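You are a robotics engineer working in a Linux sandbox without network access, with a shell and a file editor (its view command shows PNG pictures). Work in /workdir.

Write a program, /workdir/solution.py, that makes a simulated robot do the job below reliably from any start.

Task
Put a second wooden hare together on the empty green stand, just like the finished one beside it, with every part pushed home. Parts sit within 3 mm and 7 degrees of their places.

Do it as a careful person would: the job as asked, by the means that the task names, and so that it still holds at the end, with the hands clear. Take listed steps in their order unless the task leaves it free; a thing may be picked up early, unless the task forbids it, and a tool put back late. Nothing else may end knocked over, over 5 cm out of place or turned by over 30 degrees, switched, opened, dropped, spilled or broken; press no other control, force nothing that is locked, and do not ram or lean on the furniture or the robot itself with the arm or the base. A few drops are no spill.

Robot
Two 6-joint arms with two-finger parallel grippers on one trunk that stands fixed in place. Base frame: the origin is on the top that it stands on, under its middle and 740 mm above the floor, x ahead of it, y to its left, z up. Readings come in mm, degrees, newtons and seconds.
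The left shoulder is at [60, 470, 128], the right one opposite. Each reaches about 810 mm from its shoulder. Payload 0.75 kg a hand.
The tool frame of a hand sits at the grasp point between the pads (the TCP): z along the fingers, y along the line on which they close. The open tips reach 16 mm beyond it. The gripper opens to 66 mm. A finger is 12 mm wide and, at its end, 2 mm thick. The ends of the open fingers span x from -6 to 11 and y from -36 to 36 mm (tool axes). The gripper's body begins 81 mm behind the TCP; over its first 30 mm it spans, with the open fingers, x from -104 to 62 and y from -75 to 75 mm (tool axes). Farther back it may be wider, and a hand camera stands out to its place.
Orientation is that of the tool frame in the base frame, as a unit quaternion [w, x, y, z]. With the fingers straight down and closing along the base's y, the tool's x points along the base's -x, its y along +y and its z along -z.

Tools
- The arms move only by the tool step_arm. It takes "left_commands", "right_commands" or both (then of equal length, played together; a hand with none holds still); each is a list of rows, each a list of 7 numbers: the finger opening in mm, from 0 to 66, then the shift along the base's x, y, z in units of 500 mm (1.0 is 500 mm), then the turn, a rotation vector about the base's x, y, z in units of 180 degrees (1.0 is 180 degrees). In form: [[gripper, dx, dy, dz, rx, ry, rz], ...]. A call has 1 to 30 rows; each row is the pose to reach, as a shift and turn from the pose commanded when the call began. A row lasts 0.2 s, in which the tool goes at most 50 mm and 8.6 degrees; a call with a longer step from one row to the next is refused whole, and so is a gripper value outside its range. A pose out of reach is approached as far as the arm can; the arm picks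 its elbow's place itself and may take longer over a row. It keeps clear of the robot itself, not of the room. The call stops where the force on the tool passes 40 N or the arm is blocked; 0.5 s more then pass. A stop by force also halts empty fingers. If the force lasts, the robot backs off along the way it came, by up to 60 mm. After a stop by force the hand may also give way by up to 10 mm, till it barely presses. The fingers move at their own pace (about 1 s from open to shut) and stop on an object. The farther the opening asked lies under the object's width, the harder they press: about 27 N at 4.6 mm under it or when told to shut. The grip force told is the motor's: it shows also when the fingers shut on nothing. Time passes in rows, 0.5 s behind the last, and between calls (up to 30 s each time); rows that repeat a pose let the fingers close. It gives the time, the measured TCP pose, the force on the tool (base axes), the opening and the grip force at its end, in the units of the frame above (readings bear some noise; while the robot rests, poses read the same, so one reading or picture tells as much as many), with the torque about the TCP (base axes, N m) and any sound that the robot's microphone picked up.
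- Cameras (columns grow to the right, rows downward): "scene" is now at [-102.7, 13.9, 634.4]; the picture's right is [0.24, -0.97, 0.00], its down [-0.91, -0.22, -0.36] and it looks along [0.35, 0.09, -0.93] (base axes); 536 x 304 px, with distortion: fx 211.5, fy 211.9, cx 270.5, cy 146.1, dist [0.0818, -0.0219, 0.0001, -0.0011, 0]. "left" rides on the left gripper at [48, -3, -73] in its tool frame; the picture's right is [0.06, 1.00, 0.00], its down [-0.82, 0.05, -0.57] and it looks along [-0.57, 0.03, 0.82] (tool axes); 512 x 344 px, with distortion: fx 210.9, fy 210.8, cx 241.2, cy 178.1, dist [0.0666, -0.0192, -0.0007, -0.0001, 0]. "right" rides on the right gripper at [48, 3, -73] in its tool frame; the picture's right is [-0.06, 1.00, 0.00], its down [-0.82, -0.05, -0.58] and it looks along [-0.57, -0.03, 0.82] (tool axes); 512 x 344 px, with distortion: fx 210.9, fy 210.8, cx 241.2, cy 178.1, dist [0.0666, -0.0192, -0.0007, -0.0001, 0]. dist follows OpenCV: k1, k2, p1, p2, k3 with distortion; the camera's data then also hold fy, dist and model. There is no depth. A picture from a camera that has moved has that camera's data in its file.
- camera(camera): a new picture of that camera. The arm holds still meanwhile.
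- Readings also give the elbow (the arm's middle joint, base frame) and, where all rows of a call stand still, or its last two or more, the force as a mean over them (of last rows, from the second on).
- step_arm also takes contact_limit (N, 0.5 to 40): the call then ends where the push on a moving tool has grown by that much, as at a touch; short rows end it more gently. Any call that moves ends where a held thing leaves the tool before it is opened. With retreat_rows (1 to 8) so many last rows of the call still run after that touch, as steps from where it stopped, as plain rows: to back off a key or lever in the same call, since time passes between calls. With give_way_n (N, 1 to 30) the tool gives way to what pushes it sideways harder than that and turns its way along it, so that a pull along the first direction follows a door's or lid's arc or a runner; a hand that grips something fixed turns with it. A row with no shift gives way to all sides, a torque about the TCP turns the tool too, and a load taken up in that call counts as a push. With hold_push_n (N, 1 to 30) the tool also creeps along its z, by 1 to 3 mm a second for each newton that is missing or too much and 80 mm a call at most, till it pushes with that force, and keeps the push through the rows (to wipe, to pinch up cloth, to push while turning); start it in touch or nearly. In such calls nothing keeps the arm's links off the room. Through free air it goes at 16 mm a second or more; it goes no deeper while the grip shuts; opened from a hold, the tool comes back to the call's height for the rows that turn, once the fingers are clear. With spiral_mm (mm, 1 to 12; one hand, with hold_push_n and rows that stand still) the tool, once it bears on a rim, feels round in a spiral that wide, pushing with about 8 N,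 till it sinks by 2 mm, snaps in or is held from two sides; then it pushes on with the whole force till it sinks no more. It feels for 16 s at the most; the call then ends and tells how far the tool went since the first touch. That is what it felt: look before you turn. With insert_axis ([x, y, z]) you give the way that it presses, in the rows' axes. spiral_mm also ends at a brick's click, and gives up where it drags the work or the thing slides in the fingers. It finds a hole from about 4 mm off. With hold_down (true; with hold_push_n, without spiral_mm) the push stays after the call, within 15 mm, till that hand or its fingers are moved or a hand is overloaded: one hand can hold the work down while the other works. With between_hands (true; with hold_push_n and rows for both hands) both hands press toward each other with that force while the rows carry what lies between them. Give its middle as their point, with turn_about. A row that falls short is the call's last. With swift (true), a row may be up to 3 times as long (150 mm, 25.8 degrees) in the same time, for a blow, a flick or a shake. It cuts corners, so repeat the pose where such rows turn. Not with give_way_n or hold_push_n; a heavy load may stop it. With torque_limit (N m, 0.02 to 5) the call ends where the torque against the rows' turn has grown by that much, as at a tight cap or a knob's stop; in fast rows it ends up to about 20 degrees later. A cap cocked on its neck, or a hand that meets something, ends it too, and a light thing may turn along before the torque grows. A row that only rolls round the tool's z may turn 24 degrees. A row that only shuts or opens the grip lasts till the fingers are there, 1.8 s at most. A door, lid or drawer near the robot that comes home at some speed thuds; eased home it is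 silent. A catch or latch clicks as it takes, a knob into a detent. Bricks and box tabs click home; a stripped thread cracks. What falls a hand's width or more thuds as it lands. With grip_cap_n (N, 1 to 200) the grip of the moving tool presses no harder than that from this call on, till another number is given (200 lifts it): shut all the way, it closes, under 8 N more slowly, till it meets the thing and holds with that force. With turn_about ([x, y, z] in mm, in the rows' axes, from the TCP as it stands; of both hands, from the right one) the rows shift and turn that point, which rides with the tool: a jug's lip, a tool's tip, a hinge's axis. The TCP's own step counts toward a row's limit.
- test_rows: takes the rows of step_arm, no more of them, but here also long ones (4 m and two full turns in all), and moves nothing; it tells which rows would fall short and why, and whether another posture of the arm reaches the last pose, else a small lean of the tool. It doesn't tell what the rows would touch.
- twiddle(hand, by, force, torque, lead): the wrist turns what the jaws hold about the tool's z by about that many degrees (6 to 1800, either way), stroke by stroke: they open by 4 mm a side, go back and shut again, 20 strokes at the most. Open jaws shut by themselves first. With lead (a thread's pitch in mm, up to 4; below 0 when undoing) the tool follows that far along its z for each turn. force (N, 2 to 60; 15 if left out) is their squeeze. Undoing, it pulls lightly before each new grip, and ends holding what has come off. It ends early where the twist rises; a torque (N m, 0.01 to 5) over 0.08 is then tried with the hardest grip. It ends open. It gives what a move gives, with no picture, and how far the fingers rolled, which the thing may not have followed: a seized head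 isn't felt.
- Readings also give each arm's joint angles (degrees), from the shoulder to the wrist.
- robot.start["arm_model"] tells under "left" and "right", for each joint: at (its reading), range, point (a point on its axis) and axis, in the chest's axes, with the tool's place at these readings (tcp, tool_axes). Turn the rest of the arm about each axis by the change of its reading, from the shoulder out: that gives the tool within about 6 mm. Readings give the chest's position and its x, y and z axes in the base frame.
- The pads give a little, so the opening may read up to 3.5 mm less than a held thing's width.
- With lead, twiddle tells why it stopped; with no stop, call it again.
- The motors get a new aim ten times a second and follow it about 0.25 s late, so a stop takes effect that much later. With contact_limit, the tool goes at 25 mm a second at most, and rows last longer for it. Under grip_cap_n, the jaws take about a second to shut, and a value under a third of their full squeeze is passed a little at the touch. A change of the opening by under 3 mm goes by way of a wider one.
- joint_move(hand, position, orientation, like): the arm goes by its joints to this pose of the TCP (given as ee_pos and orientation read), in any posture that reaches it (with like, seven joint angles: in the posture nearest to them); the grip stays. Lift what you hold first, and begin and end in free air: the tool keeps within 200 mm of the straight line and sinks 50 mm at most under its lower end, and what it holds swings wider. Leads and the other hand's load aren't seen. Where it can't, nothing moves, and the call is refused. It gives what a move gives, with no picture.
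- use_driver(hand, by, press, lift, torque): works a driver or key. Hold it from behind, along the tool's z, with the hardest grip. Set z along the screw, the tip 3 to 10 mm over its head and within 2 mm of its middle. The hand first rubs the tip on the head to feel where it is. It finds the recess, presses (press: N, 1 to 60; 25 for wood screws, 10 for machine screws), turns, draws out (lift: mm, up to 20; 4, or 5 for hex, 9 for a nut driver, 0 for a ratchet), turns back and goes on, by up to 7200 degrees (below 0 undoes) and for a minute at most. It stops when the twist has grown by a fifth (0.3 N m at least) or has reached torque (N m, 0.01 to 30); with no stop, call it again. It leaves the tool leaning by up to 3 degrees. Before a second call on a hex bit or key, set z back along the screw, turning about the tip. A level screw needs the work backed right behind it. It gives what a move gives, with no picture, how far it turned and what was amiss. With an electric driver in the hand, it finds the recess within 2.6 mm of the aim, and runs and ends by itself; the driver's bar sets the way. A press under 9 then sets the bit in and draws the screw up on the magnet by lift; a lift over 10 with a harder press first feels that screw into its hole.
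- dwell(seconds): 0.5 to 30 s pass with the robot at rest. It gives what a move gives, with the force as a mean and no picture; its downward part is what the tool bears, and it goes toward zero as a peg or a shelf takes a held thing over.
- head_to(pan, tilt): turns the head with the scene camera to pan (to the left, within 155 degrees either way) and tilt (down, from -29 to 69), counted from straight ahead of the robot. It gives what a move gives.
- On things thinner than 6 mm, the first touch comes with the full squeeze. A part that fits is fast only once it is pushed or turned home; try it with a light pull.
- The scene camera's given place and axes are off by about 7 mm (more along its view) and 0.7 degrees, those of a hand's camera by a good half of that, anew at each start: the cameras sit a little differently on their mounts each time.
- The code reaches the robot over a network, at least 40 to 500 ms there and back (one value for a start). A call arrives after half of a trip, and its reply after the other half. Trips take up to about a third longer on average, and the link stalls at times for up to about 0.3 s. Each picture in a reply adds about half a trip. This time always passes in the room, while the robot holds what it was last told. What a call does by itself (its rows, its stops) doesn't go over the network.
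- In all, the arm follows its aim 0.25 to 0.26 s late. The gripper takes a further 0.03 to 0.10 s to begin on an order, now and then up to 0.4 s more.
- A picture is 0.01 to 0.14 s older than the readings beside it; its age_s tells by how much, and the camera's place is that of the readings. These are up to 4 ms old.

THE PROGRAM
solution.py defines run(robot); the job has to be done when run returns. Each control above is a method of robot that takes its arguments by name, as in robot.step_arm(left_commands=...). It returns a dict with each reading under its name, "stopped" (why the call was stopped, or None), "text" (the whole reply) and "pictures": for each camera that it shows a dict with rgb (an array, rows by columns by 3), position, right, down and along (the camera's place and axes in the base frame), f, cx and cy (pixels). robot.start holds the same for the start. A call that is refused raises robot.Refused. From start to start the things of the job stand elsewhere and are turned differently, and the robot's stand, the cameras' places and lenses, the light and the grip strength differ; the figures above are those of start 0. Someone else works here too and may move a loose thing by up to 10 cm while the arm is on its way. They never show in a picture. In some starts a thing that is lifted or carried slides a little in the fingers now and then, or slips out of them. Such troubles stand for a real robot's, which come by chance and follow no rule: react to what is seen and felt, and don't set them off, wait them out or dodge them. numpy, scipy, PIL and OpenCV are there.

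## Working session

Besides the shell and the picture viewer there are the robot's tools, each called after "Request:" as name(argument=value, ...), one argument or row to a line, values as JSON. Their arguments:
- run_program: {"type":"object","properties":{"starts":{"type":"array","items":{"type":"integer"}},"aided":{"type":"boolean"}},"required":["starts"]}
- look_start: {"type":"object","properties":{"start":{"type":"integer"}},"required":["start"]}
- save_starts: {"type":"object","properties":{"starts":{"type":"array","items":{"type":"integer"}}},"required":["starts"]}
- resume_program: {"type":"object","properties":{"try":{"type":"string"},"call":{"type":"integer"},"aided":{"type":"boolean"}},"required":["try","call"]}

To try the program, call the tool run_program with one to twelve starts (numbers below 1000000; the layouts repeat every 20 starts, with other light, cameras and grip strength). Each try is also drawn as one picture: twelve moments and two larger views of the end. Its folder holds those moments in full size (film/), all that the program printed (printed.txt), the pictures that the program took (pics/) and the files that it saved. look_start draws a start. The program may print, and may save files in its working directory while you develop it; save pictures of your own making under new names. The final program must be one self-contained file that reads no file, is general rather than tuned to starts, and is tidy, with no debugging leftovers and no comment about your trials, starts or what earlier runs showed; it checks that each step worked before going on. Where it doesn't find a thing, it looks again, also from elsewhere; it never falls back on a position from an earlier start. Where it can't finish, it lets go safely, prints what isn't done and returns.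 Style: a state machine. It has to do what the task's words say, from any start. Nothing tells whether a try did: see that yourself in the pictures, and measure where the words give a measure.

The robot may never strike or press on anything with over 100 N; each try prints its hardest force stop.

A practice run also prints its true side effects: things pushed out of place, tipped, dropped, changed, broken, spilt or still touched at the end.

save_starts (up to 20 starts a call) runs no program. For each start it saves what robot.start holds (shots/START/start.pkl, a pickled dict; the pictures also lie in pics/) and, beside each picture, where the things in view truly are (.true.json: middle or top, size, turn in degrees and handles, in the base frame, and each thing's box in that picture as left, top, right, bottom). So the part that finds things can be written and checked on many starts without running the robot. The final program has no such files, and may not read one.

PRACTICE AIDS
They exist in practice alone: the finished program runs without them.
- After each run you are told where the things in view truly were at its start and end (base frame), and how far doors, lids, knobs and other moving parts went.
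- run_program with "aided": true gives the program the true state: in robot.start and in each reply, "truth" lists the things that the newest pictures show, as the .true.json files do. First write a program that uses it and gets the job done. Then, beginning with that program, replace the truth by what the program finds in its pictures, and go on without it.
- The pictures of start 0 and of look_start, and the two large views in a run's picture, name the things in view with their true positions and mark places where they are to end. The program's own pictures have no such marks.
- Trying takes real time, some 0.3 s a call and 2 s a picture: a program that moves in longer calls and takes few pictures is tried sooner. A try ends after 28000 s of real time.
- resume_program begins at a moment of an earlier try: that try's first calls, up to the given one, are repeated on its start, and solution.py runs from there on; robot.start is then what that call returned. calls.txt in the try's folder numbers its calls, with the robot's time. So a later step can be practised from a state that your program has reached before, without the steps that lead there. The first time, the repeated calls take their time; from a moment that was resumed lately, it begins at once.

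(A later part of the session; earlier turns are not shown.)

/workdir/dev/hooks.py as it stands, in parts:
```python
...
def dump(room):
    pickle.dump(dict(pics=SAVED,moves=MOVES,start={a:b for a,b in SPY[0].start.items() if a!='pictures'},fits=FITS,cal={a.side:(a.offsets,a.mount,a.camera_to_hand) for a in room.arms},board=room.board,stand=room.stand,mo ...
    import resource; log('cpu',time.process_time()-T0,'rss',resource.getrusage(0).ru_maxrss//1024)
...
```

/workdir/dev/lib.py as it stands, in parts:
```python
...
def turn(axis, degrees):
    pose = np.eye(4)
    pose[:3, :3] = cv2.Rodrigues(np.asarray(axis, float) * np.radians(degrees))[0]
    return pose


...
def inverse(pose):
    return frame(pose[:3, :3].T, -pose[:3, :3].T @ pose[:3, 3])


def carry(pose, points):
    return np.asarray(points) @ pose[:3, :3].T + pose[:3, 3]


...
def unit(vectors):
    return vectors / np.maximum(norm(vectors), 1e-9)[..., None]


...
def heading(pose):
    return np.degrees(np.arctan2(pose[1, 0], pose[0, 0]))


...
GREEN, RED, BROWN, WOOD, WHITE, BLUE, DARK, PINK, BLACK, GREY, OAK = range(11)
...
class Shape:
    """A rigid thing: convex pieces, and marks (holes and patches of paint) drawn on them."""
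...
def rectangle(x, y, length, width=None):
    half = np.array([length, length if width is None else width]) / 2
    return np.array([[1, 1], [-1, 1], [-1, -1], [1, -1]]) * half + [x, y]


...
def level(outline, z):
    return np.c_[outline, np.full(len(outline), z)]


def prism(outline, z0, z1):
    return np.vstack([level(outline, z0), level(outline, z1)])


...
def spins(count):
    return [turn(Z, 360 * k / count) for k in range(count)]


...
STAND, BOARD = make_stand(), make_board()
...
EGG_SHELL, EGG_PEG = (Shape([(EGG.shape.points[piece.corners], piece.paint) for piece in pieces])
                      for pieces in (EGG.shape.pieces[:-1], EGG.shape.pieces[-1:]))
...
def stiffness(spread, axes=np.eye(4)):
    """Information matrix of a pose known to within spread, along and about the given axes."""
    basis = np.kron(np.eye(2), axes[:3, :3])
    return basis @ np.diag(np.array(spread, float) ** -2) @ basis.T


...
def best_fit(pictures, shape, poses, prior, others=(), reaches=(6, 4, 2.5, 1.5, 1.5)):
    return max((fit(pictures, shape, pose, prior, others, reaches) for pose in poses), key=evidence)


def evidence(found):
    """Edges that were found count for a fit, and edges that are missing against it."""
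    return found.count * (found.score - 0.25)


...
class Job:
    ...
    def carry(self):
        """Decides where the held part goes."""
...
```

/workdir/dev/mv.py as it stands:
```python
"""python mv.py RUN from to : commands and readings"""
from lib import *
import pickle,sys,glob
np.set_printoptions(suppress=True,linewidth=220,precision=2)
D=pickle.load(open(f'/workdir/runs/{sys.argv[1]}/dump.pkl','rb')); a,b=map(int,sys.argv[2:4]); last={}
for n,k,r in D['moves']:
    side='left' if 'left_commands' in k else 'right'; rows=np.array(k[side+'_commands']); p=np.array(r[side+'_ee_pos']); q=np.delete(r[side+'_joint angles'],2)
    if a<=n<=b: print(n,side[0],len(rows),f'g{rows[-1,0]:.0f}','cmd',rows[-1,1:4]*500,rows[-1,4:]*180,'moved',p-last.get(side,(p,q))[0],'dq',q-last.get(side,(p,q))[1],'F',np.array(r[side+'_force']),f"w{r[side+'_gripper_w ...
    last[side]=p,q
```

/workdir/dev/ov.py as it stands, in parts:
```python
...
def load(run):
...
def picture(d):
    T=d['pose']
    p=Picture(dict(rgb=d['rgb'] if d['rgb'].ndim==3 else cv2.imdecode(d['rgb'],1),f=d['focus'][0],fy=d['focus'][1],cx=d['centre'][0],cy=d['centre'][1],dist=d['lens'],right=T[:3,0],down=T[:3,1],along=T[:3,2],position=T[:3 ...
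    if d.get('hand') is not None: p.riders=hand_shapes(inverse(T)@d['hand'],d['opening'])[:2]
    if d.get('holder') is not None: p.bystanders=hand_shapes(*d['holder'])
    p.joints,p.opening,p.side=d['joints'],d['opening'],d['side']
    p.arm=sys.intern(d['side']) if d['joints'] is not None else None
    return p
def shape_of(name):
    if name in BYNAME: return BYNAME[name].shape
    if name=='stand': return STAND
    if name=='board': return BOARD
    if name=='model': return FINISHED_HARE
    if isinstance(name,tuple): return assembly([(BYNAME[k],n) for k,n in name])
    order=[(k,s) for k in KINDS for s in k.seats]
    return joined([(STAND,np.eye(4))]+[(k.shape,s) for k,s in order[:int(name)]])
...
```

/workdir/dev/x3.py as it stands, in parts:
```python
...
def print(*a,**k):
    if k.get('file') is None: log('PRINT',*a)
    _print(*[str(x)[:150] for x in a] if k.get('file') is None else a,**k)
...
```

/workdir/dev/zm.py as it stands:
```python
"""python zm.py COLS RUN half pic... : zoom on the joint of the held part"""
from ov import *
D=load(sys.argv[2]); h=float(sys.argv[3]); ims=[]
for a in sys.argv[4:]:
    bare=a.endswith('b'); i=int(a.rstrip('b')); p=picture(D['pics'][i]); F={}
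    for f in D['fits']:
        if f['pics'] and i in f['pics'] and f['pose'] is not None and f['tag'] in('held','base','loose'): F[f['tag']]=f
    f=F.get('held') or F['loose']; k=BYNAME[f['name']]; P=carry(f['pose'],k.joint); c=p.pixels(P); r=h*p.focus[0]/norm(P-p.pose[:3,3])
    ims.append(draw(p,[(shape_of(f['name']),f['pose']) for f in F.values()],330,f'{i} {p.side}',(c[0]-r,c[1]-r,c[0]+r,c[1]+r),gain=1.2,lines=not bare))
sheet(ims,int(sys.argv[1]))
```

View /workdir/runs/021_start23/film.png

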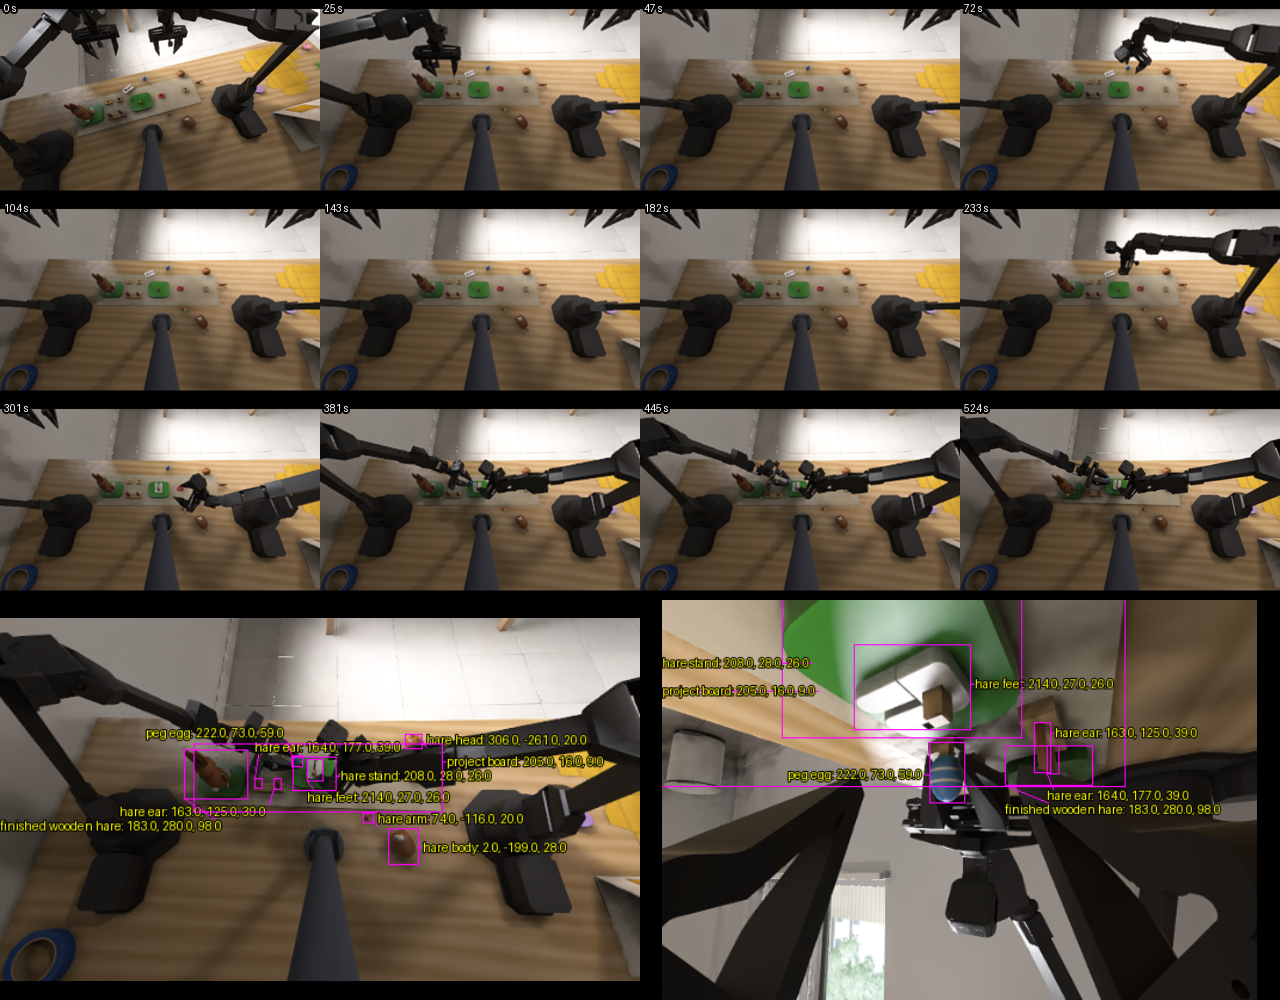

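```bash
cd /workdir/dev; for s in 28 36 32 21 30; do echo $s; grep -E " peg |sight out|== (pick|push_home|approach).*egg" ../runs/020_start$s/log.txt | awk '/ peg /{p=$4" "$6"/"$8; next} /sight out/{if(p!="")printf "(%s o%.0f) ",p,$4; p=""; next} {printf "%s%s ",$1,$3}' | cut -c1-1100; echo; done
```

```text
28
[227]pick [240]approach (0.22/23 -0.3/[3.0] o26) (0.17/22 -11.2/[4.0] o21) (0.33/34 17.0/[15.0] o18) (0.20/33 -0.1/[-2.0] o16) (0.21/27 -1.7/[-3.0] o12) (0.17/26 -24.3/[-3.0] o12) (0.25/45 13.6/[21.0] o11) (0.14/30 -13.7/[2.0] o11) (0.27/38 -9.7/[13.0] o18) (0.28/46 6.2/[20.0] o18) (0.21/37 -7.6/[11.0] o16) [317]pick [335]approach (0.30/50 -33.2/[-31.0] o30) [339]approach (0.27/37 -2.8/[1.0] o29) (0.24/41 7.0/[4.0] o19) (0.21/44 -8.1/[-2.0] o18) (0.24/43 6.6/[6.0] o16) [355]approach (0.28/33 3.8/[0.0] o32) (0.32/43 -7.3/[-3.0] o18) (0.32/42 -0.0/[4.0] o16) (0.36/41 -5.9/[5.0] o11) (0.17/42 -0.3/[12.0] o12) (0.21/42 9.1/[13.0] o12) (0.18/13 6.4/[4.0] o6) [388]push_home (0.00/0 0.7/[-2.0] o-0) 

36
[156]pick [167]approach (0.52/34 -4.9/[-1.0] o26) (0.66/38 2.4/[4.0] o20) (0.64/43 1.3/[2.0] o13) (0.59/43 -1.6/[1.0] o11) (0.70/43 3.2/[4.0] o11) (0.27/14 -18.1/[1.0] o6) [199]push_home [208]approach (0.35/43 25.6/[19.0] o34) [216]approach [242]pick [253]approach (0.65/41 0.3/[2.0] o26) (0.55/39 4.3/[4.0] o24) (0.62/40 8.9/[8.0] o16) (0.64/41 16.4/[17.0] o18) (0.61/40 17.6/[19.0] o13) (0.62/40 18.4/[19.0] o12) (0.58/40 18.3/[19.0] o12) (0.63/36 20.3/[19.0] o10) (0.65/41 15.9/[17.0] o17) (0.59/40 17.4/[18.0] o11) (0.62/40 16.7/[18.0] o12) (0.57/40 18.0/[18.0] o12) (0.58/41 15.9/[17.0] o11) (0.69/41 18.1/[19.0] o19) (0.64/40 18.4/[20.0] o12) (0.62/36 20.8/[20.0] o10) (0.64/41 11.2/[13.0] o16) (0.57/41 12.4/[14.0] o13) (0.63/41 14.3/[15.0] o12) (0.61/41 10.7/[14.0] o13) (0.53/41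 12.6/[15.0] o11) (0.64/41 22.6/[24.0] o19) (0.61/40 22.2/[23.0] o11) (0.63/40 22.6/[23.0] o10) (0.65/41 15.9/[18.0] o16) (0.58/40 17.9/[19.0] o12) (0.59/33 18.5/[18.0] o10) (0.62/41 6.7/[9.0] o17) (0.61/41 10.2/[11.0] o12) (0.64/41 7.9/[10.0] o13) (0.53/41 10.1/[11.0] o11) (0.62/41 8.0/[9.0] o10) (0.67/40 25.0/

32
[198]pick [210]approach (0.65/37 0.8/[0.0] o30) (0.70/42 -1.1/[-1.0] o19) (0.66/40 -0.7/[0.0] o11) (0.62/41 -0.4/[1.0] o12) (0.68/41 -0.4/[1.0] o10) (0.62/39 -1.0/[1.0] o10) (0.68/41 -0.8/[1.0] o18) (0.67/41 0.6/[1.0] o11) (0.60/41 0.3/[1.0] o10) (0.67/41 -1.1/[0.0] o18) (0.62/41 0.8/[1.0] o13) (0.68/39 -1.2/[0.0] o10) (0.67/34 -0.7/[1.0] o10) (0.30/15 21.2/[1.0] o5) [279]push_home (0.00/0 0.1/[-20.0] o1) 

21
[169]pick [179]approach (0.54/43 11.7/[6.0] o28) (0.58/44 -11.4/[-6.0] o21) (0.63/43 2.2/[5.0] o17) (0.63/43 -0.3/[3.0] o13) (0.67/42 1.8/[4.0] o13) (0.64/43 1.9/[3.0] o12) (0.43/13 -8.3/[1.0] o7) [209]push_home (0.00/0 0.8/[10.0] o3) (0.00/0 4.9/[15.0] o1) 

30
[160]pick [171]approach (0.65/44 -5.8/[-4.0] o27) (0.62/43 -1.8/[2.0] o20) (0.58/42 4.2/[5.0] o13) (0.55/41 0.4/[2.0] o12) (0.60/41 2.6/[3.0] o13) (0.54/41 1.2/[3.0] o11) (0.58/42 -0.8/[2.0] o18) (0.57/41 1.0/[2.0] o12) (0.59/42 -0.0/[1.0] o12) (0.58/41 1.2/[1.0] o12) (0.57/42 -1.1/[0.0] o11) (0.64/41 -0.3/[3.0] o17) (0.57/41 2.8/[4.0] o12) (0.58/41 3.0/[3.0] o12) (0.58/43 -1.5/[2.0] o13) (0.50/26 1.7/[5.0] o9) (0.59/42 -2.1/[0.0] o17) (0.60/42 -3.8/[0.0] o13) (0.60/41 0.7/[1.0] o13) (0.59/41 -3.9/[-2.0] o12) (0.60/27 -2.6/[-1.0] o10) (0.65/41 5.7/[8.0] o18) (0.60/41 7.1/[8.0] o13) (0.49/42 3.8/[8.0] o11) (0.56/41 9.3/[10.0] o12) (0.53/27 5.0/[8.0] o10) (0.64/42 2.0/[5.0] o17) (0.56/40 4.5/[5.0] o11) (0.57/41 1.5/[3.0] o12) (0.60/41 1.3/[4.0] o11) (0.00/0 1.9/[4.0] o5) [338]push_home (0.00/0 2.6/[5.0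] o-0) 
```

```bash
cd /workdir/dev; export OMP_NUM_THREADS=1; cat eg2.py | head -40; grep -E "held \[" ../runs/020_start28/log.txt | awk -F'[][]' '$2>240 && $2<390' | grep -o "pic\[.*\]" | tr '\n' ' '; python zm.py 4 020_start28 20 76b 77b 78b 79b 80b 81b 82b 83b
```

```text
from ov import *
PEG=Shape([(EGG.shape.points[EGG.shape.pieces[-1].corners],WOOD)]); SHELL=Shape([(EGG.shape.points[p.corners],p.paint) for p in EGG.shape.pieces[:-1]])
def tyaw(d):
    t=[t for t in d['truth'] if t['name']=='peg egg']; return (t[0]['yaw']+45)%90-45 if t else np.nan
E=[]
for run in ('016_start7','016_start9','016_start14','016_start15'):
    D=load(run); F=[f for f in D['fits'] if f['name']=='egg' and f['tag'] in('held',)]; last=-9; n=0
    hare={f['pics'][-1]:f for f in D['fits'] if f['tag']=='hare'}
    for f in F:
        i=f['pics'][-1]; n=n+1 if i==last+1 else 0; last=i
        if n not in (1,2,3) or i not in hare: continue
        d=D['pics'][i]; p=picture(d); others=[(shape_of(hare[i]['name']),hare[i]['pose']),(SHELL,f['pose'])]
        R=[fit([p],PEG,f['pose']@turn(Z,a),stiffness((.3,.3,.3,.3,.3,15)),others,(3,2,1.5,1.5)) for a in range(0,90,10)]
        r=max(R,key=evidence); e=lambda T:(heading(T)-tyaw(d)+45)%90-45
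        E.append(e(r.pose))
        print(run[4:],i,f'true {tyaw(d):4.0f} was {e(f["pose"]):6.1f} now {e(r.pose):6.1f} {r.score:.2f}/{r.count} sd {np.linalg.inv(r.information)[5,5]**.5:.1f}',np.round([e(r.pose) for r in R]).astype(int))
print(np.percentile(np.abs(E),[50,75,90]))
pic[87, 88] pic[89, 90] pic[91, 92] pic[93, 94] pic[95, 96] pic[97, 98] pic[99, 100] pic[101, 102] pic[103, 104] pic[105, 106] pic[107, 108] pic[109] pic[116] pic[117, 118] pic[119, 120] pic[121, 122] pic[123, 124] pic[125, 126] pic[127, 128] pic[129, 130] pic[131, 132] pic[133, 134] pic[135, 136] pic[137, 138] pic[139, 140] Traceback (most recent call last):
  File "/workdir/dev/zm.py", line 8, in <module>
    f=F.get('held') or F['loose']; k=BYNAME[f['name']]; P=carry(f['pose'],k.joint); c=p.pixels(P); r=h*p.focus[0]/norm(P-p.pose[:3,3])
                       ~^^^^^^^^^
KeyError: 'loose'
```

View /workdir/v/a.png

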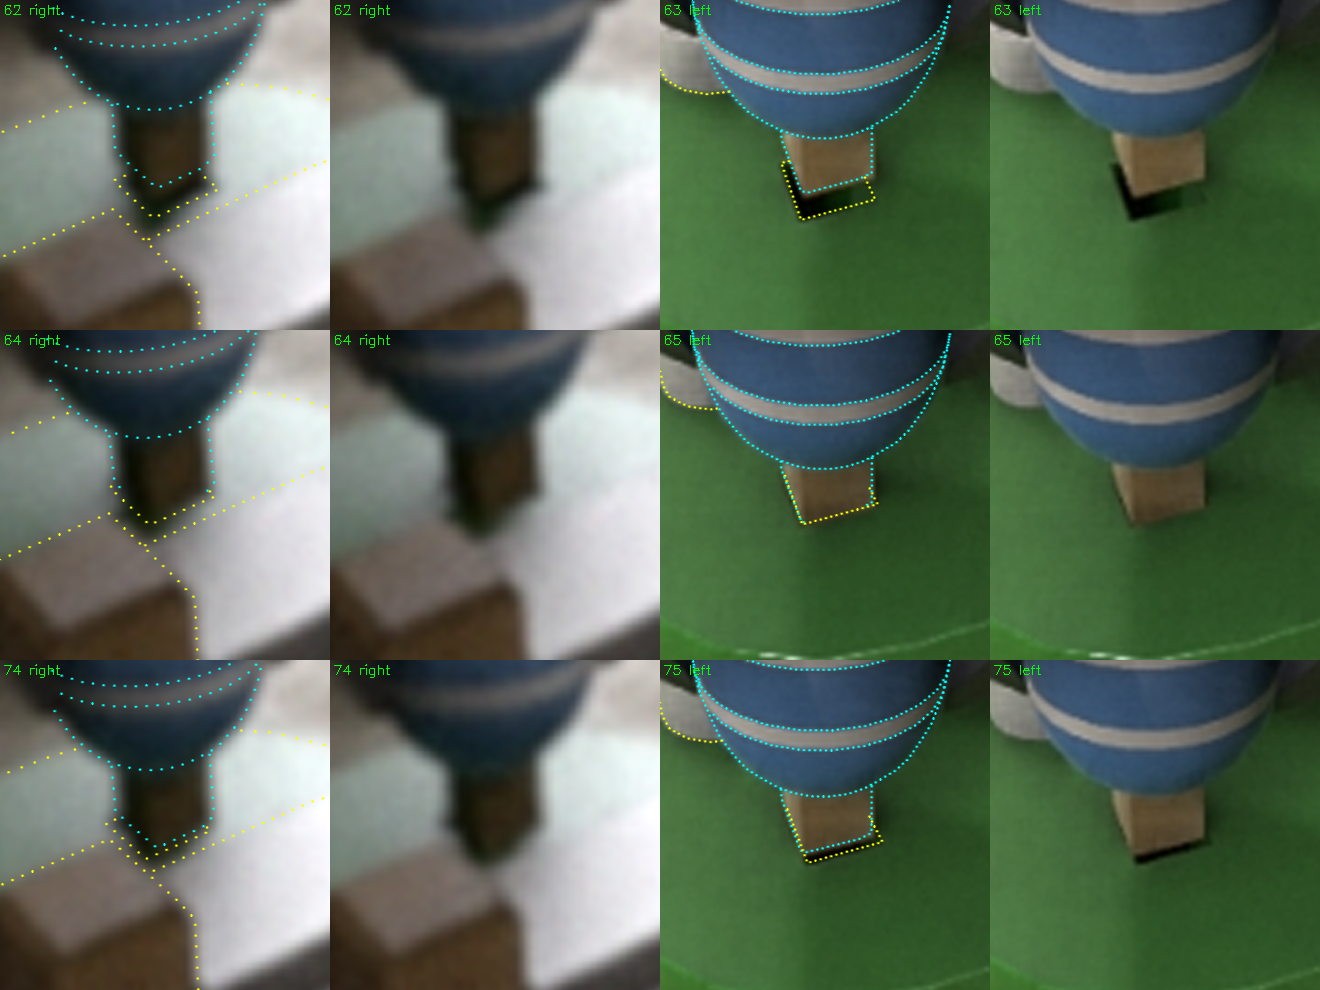

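```bash
cd /workdir/dev; export OMP_NUM_THREADS=1; python zm.py 4 020_start28 20 89 89b 90 90b 95 95b 96 96b 131 131b 132 132b
```

```text
(no output)
```

View /workdir/v/a.png

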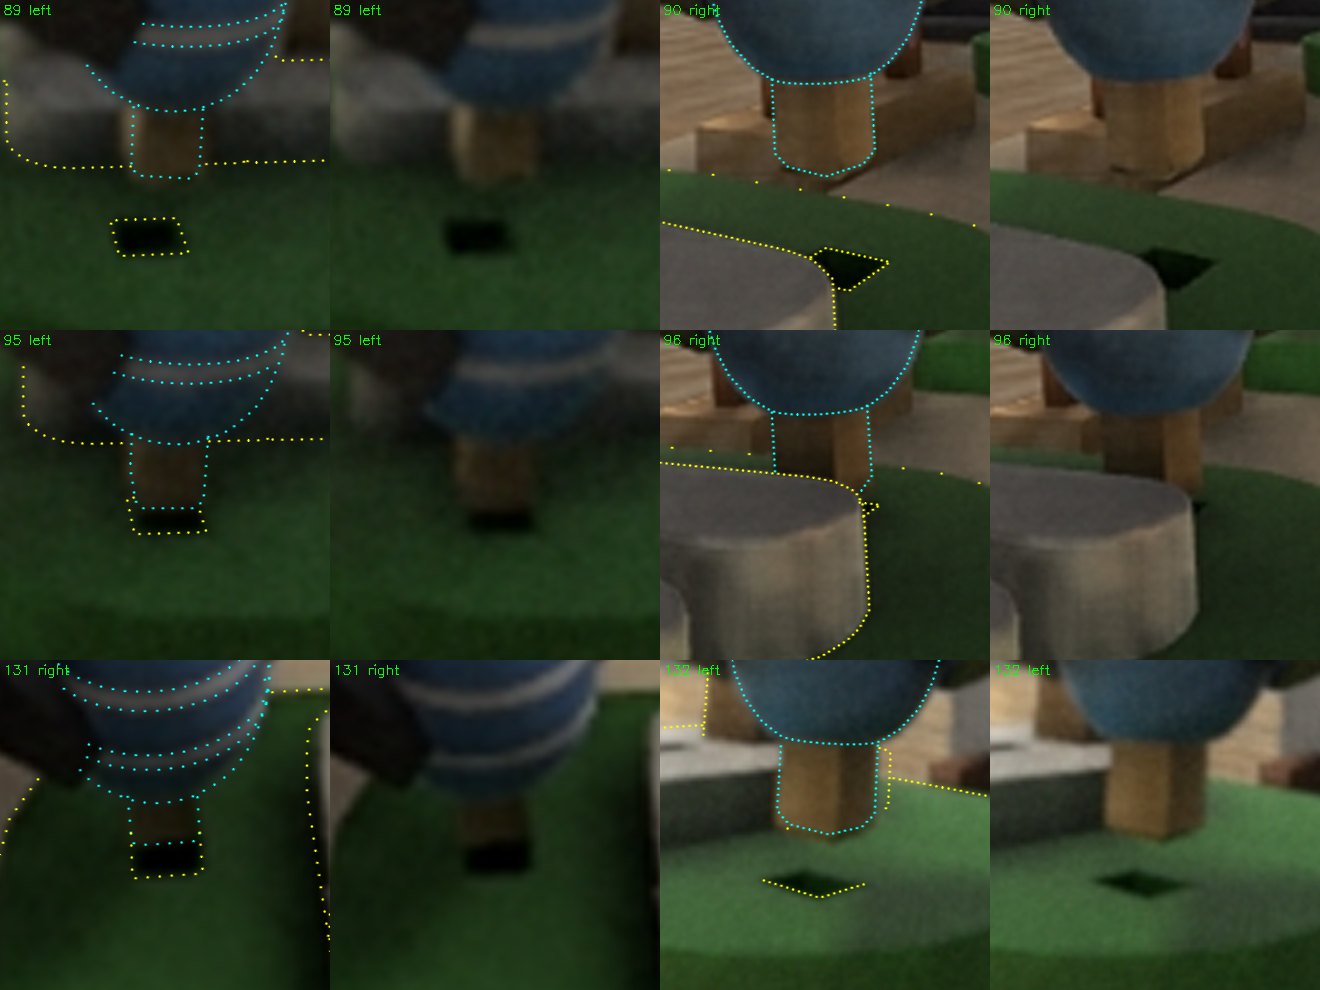

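```bash
cd /workdir/dev; export OMP_NUM_THREADS=1; cat > eg3.py <<'E'
from ov import *
import lib
def cases():
    for f in sorted(glob.glob('/workdir/runs/0[12]*/dump.pkl')):
        run=f.split('/')[3]
        if run<'019' or run>'021': continue
        D=pickle.load(open(f,'rb')); F=D.get('fits',[]); n=0
        for a,b in zip(F,F[1:]):
            if a['tag']=='base' and b['tag']=='held' and b['name']=='egg':
                T={t['name']:t for i in b['pics'] for t in D['pics'][i]['truth'] or []}
                out=(inverse(a['pose'])@b['pose'])[2,3]-21.7
                if 'peg egg' not in T or 'hare stand' not in T or out<11.3 or T['peg egg']['tilt']>5: continue
                n+=1
                if n>(16 if '28' in run else 6): break
                yield run,[D['pics'][i] for i in b['pics']],a,b,T['peg egg']['yaw']-T['hare stand']['yaw'],D['board']
C=list(cases()); pickle.dump(C,open('eg3.pkl','wb')); print(len(C))
E
python eg3.py; cat > eg4.py <<'E'
from ov import *
C=pickle.load(open('eg3.pkl','rb')); P=[[picture(d) for d in c[1]] for c in C]
def make(w,L,ch,crease):
    pts=np.vstack([prism(rectangle(0,0,w),0,-L+ch),level(rectangle(0,0,w-2*ch),-L)])
    marks=[(carry(s,[[w/2,w/2,0],[w/2,w/2,-L+ch],[w/2-1e-3,w/2,-L+ch]]),OAK,s[:3,:3]@unit(X+Y),0) for s in spins(4)] if crease==1 else []
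    if crease==2: marks=[(carry(s,[[w/2,w/2,0],[w/2,w/2,-L+ch],[w/2,-w/2,-L+ch],[w/2,-w/2,0]]),OAK,s[:3,0],0) for s in spins(4)]
    return Shape([(pts,WOOD)],marks)
def test(tag,shape,prior=(.3,.3,.3,.3,.3,15),reaches=(3,2,2,1.5,1.5),show=False):
    E=[];S=[]
    for (run,_,a,b,true,board),pics in zip(C,P):
        others=[(shape_of(a['name']),a['pose']),(BOARD,board),(EGG_SHELL,b['pose'])]
        r=best_fit(pics,shape,[b['pose']@turn(Z,k+5) for k in range(-45,45,15)],stiffness(prior,b['pose']),others,reaches)
        E.append((heading(inverse(a['pose'])@r.pose)-true+45)%90-45); S.append(evidence(r))
        if show: print(run[2:],f'{E[-1]:.1f} {r.score:.2f}/{r.count} sd {np.linalg.inv(r.information)[5,5]**.5:.1f}',end=' | ')
    E=np.array(E); print(tag,'bias',np.median(E).round(1),'abs',np.percentile(np.abs(E),[50,75,90,97]),'evidence',np.mean(S).round(1),flush=True)
if __name__=='__main__':
  if sys.argv[1]=='0':
    test('old',EGG_PEG); test('ch.5',make(8,10,.5,0)); test('ch.2 9.6',make(8,9.6,.2,0)); test('w7.7',make(7.7,10,.5,0))
  else:
    test('crease1',make(8,10,.5,1)); test('crease2',make(8,10,.5,2)); test('w8.3',make(8.3,10,.5,0))
E
(python eg4.py 0 > a.log 2>&1 &); python eg4.py 1; sleep 15; cat a.log
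```

```text
74
crease1 bias -0.1 abs [ 1.13  2.1   3.11 16.86] evidence 9.9
crease2 bias -0.2 abs [ 1.1   1.83  6.07 17.08] evidence 5.1
w8.3 bias 0.2 abs [ 2.18  5.07  7.76 22.94] evidence 12.6
old bias -0.4 abs [ 1.82  3.49 11.8  19.97] evidence 12.6
ch.5 bias -0.6 abs [ 1.63  2.72  6.88 16.96] evidence 13.7
ch.2 9.6 bias -0.6 abs [ 1.35  3.41  8.35 18.17] evidence 13.5
w7.7 bias -1.0 abs [ 3.06  6.03 11.98 18.9 ] evidence 12.3
```

```bash
cd /workdir/dev; export OMP_NUM_THREADS=1; python - <<'E'
from eg4 import *
test('c1',make(8,10,.5,1),show=True)
test('c1 9.8',make(8,9.8,.4,1))
test('c1 loose',make(8,10,.5,1),prior=(.6,.6,.6,.5,.5,15))
E
```

```text
9_start29 0.3 0.34/59 sd 2.3 | 9_start29 0.9 0.41/62 sd 3.2 | 9_start34 0.1 0.45/84 sd 1.7 | 9_start34 -0.5 0.44/86 sd 1.8 | 9_start35 -2.3 0.47/46 sd 2.8 | 9_start35 -6.6 0.33/45 sd 3.3 | 9_start35 -8.4 0.40/46 sd 2.7 | 9_start35 -2.2 0.41/44 sd 3.0 | 9_start35 2.2 0.33/44 sd 3.3 | 9_start35 -3.1 0.42/46 sd 2.7 | 9_start39 -0.6 0.42/69 sd 2.5 | 9_start39 1.7 0.43/69 sd 2.2 | 9_start39 1.2 0.46/72 sd 2.3 | 9_start39 -0.3 0.42/72 sd 2.3 | 9_start39 -1.7 0.45/71 sd 2.3 | 9_start39 -2.3 0.44/73 sd 2.1 | 0_start21 -0.1 0.51/72 sd 1.7 | 0_start21 0.0 0.50/72 sd 1.7 | 0_start21 0.3 0.49/72 sd 1.8 | 0_start21 0.6 0.48/73 sd 1.8 | 0_start21 0.1 0.50/72 sd 1.7 | 0_start21 0.2 0.50/71 sd 1.8 | 0_start23 0.6 0.32/90 sd 1.9 | 0_start23 0.4 0.39/88 sd 1.6 | 0_start23 1.1 0.38/89 sd 1.6 | 0_start23 0.2 0.37/89 sd 1.6 | 0_start23 0.4 0.37/88 sd 1.7 | 0_start23 0.9 0.36/90 sd 1.7 | 0_start25 0.4 0.43/71 sd 2.3 | 0_start25 -0.7 0.43/70 sd 2.6 | 0_start25 -0.5 0.42/71 sd 2.5 | 0_start25 -1.9 0.42/71 sd 2.5 | 0_start25 -0.3 0.45/70 sd 2.8 | 0_start26 -1.1 0.48/70 sd 2.2 | 0_start26 -2.2 0.43/71 sd 2.5 | 0_start26 1.5 0.40/84 sd 2.2 | 0_start28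 -1.9 0.17/70 sd 3.1 | 0_start28 1.1 0.17/67 sd 2.7 | 0_start28 1.1 0.28/81 sd 2.4 | 0_start28 -0.9 0.27/82 sd 1.9 | 0_start28 0.2 0.27/68 sd 2.0 | 0_start28 0.9 0.26/65 sd 2.0 | 0_start28 -20.1 0.22/86 sd 3.1 | 0_start28 1.6 0.22/84 sd 2.7 | 0_start28 -17.5 0.22/84 sd 3.2 | 0_start28 2.7 0.26/99 sd 2.2 | 0_start28 1.7 0.28/80 sd 2.0 | 0_start28 1.8 0.29/84 sd 2.2 | 0_start28 1.4 0.33/87 sd 2.2 | 0_start28 3.1 0.26/87 sd 2.7 | 0_start28 1.0 0.27/69 sd 2.0 | 0_start28 0.8 0.36/78 sd 2.1 | 0_start30 -1.2 0.47/71 sd 2.5 | 0_start30 -1.6 0.43/71 sd 2.5 | 0_start30 0.3 0.43/72 sd 2.2 | 0_start30 -1.0 0.41/70 sd 2.7 | 0_start30 -1.5 0.42/72 sd 2.4 | 0_start30 -2.5 0.40/71 sd 2.9 | 0_start32 -2.4 0.47/66 sd 2.2 | 0_start32 -1.9 0.47/70 sd 2.3 | 0_start32 -1.6 0.46/70 sd 2.3 | 0_start32 -2.2 0.48/68 sd 2.2 | 0_start32 -1.5 0.48/71 sd 2.1 | 0_start32 -2.0 0.48/70 sd 2.3 | 0_start36 -0.5 0.36/62 sd 2.1 | 0_start36 -0.1 0.46/69 sd 1.9 | 0_start36 -0.1 0.45/75 sd 2.0 | 0_start36 18.9 0.40/84 sd 1.9 | 0_start36 14.3 0.30/83 sd 2.2 | 0_start36 10.9 0.33/81 sd 2.3 | 0_start38 -0.6 0.40/100 sd 1.4 | 0_start38 -0.6 0.39/80 sd 2.0 | 0_start38 -0.7 0.40/87 sd 2.0 | 0_start38 2.1 0.40/87 sd 2.0 | c1 bias -0.1 abs [ 1.13  2.1   3.11 16.86] evidence 9.9
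c1 9.8 bias 0.1 abs [ 0.99  1.75  5.98 18.12] evidence 9.6
c1 loose bias -0.1 abs [ 1.07  1.94  3.62 18.07] evidence 10.2
```

```bash
cd /workdir/dev; export OMP_NUM_THREADS=1; python mv.py 022_start38 140 162 | cut -c1-170
```

```text
140 r 1 g0 cmd [ 0.01  1.11 -1.31] [ 0.93  0.02 -0.3 ] moved [-0.2  1.1 -0.4] dq [ 0.   0.1 -0.3  0.   0.   0.5] F [ 0.4 -5.2  0.8] w28.4 z 119.1 
141 r 1 g0 cmd [-0.2   1.43 -1.09] [-0.34  0.21 -0.06] moved [-0.1  0.8 -1.5] dq [ 0.   0.4 -0.5  0.3  0.1 -0.2] F [ 0.2 -5.2  1.3] w28.4 z 117.6 
142 r 1 g0 cmd [-0.09  0.64  0.38] [-0.05  0.09 -0.02] moved [0.  0.1 0.1] dq [ 0.   0.  -0.1  0.   0.   0. ] F [ 0.2 -5.   1.7] w28.4 z 117.7 
143 r 1 g0 cmd [-0.04  0.59 -1.96] [ 0.42  0.06 -0.08] moved [-0.4  1.1 -0.4] dq [ 0.   0.2 -0.4  0.2  0.  -0.1] F [ 0.3 -7.1  0.7] w28.4 z 117.3 
144 r 1 g0 cmd [ 0.   -0.02 -1.98] [-0.02  0.01 -0.03] moved [ 0.1  0.2 -1.2] dq [ 0.   0.2 -0.1  0.   0.   0.2] F [ 1.6 -5.4  2. ] w28.4 z 116.1 
145 r 1 g0 cmd [ 0.13 -0.64 -2.01] [-0.22 -0.11 -0.19] moved [0.  0.1 0. ] dq [ 0.   0.1  0.  -0.3  0.1  0.3] F [-0.2 -4.7  3.9] w28.4 z 116.1 
146 r 1 g0 cmd [ 0.   -0.02 -1.98] [-0.02  0.01 -0.03] moved [ 0.   0.7 -0.1] dq [ 0.   0.1 -0.1 -0.3  0.1  0.1] F [ 0.1 -4.6  5.2] w28.4 z 116.0 
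149 r 1 g0 cmd [ 1.8  -3.4   0.75] [-2.68 -3.81 -0.8 ] moved [ 3.2 -4.1  0.1] dq [-0.1  1.4 -0.2 -2.1  2.6 -1.1] F [ 0.1 -4.6  2.5] w28.4 z 116.1 
150 r 1 g0 cmd [-2.09  1.94 -1.05] [-1.03 -0.73  0.66] moved [0.5 0.4 0. ] dq [-0.1  0.1  0.  -0.4  0.1 -0.3] F [ 0.1 -3.4  4.3] w28.4 z 116.1 
151 r 1 g0 cmd [-2.67  1.43 -0.03] [-0.96 -0.4   0.53] moved [0.  0.1 0. ] dq [ 0.   0.1  0.  -0.1  0.   0. ] F [-0.1 -2.8  3.3] w28.4 z 116.1 
152 r 1 g0 cmd [-2.67  1.32 -0.03] [-0.98 -0.34  0.5 ] moved [0.2 0.1 0.1] dq [ 0.   0.  -0.1  0.   0.   0. ] F [-1.1 -3.2  3.5] w28.4 z 116.2 
153 r 1 g0 cmd [-2.91  1.2  -0.02] [-1.01 -0.26  0.47] moved [0. 0. 0.] dq [0. 0. 0. 0. 0. 0.] F [-0.4 -2.6  3.8] w28.4 z 116.2 
154 r 1 g0 cmd [-2.91  1.2  -0.02] [-1.01 -0.26  0.47] moved [ 0.   0.1 -0.1] dq [0. 0. 0. 0. 0. 0.] F [ 0.2 -2.9  4. ] w28.4 z 116.1 
155 r 1 g0 cmd [-2.91  1.09 -0.01] [-1.04 -0.21  0.45] moved [0.1 0.  0. ] dq [0. 0. 0. 0. 0. 0.] F [ 0.  -1.5  4.3] w28.4 z 116.1 
156 r 1 g0 cmd [-3.03  1.09 -0.01] [-1.04 -0.19  0.45] moved [0.  0.1 0. ] dq [0.  0.1 0.  0.  0.  0. ] F [ 0.4 -2.8  4.3] w28.4 z 116.1 
157 r 1 g0 cmd [-3.18  2.06 -3.87] [ 2.04  3.17 -0.63] moved [0. 0. 0.] dq [ 0.   0.  -0.1  0.   0.   0. ] F [-0.6 -2.   3.1] w28.4 z 116.1 
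158 r 1 g0 cmd [ 0.   -0.03 -1.98] [-0.01  0.01 -0.02] moved [0. 0. 0.] dq [0. 0. 0. 0. 0. 0.] F [-1.  -1.1  4.5] w28.4 z 116.1 
161 r 1 g0 cmd [ 0.   -0.06  8.49] [0. 0. 0.] moved [ 0.1  0.1 -0.1] dq [ 0.   0.   0.  -0.1  0.  -0.6] F [0.  3.5 0.2] w28.4 z 116.0 
```

```bash
cd /workdir; wc -l src/*; ls dev runs | head -150
```

```text
    85 src/a_geometry.py
   139 src/b_shapes.py
   214 src/c_parts.py
   350 src/d_vision.py
   279 src/e_arm.py
   164 src/f_room.py
   144 src/g_planner.py
   384 src/h_finder.py
   363 src/i_job.py
  2122 total
dev:
a.log
an10.py
an11.py
an3.pkl
an3.py
an3b.py
an4.py
an5.py
an6.pkl
an6.py
an7.py
an8.py
an9.py
ba1.pkl
ba1.py
ba2.py
base.py
bias.py
build.py
col1.py
det1.py
e1.py
e2.py
e3.py
e4.py
e5.py
e6.py
e7.py
ed.py
eg1.py
eg2.py
eg3.pkl
eg3.py
eg4.py
fake.py
fit_finger.py
fit_hare.py
fit_parts.py
fit_stand.py
fs1.py
fs2.py
fz.py
hooks.py
id1.pkl
id1.py
idp1.py
jm1.py
jm2.py
jm3.py
lag1.py
lag2.py
lag3.py
lag4.py
lg.sh
lib.py
mlp.npy
models0.py
mont.py
mv.py
ov.py
pa.log
pa.npy
paint.npy
par0.pkl
par1.pkl
pb.log
pb.npy
pl1.py
pl2.py
pl2b.py
plot.py
post.py
pt1.py
pt2.py
pt3.py
pt4.py
pt5.py
rs.py
sf.py
sf_all.py
sf_board.py
sf_body.py
sf_hare.py
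show.py
show.sh
show2.py
sim.py
sl1.py
sm.py
src_016
src_019
src_020
state.py
t1.py
t2.py
t3.py
t4.py
t5.py
t6.py
trk.py
tw1.py
tw2.py
vis0.py
wall1.py
x1.py
x2.py
x3.py
x4.py
x5.py
zm.py

runs:
002_start1
003_start0
004_start0
005_start0
006_start0
006_start12
006_start2
006_start8
007_start8
008_start0
008_start12
008_start2
009_start14
009_start17
009_start7
009_start9
010_start14
010_start17
010_start19
010_start2
010_start7
010_start9
011_start21
011_start22
011_start23
011_start24
012_start25
012_start26
014_start40
014_start44
014_start50
014_start58
015_start61
015_start63
015_start65
015_start66
015_start68
```

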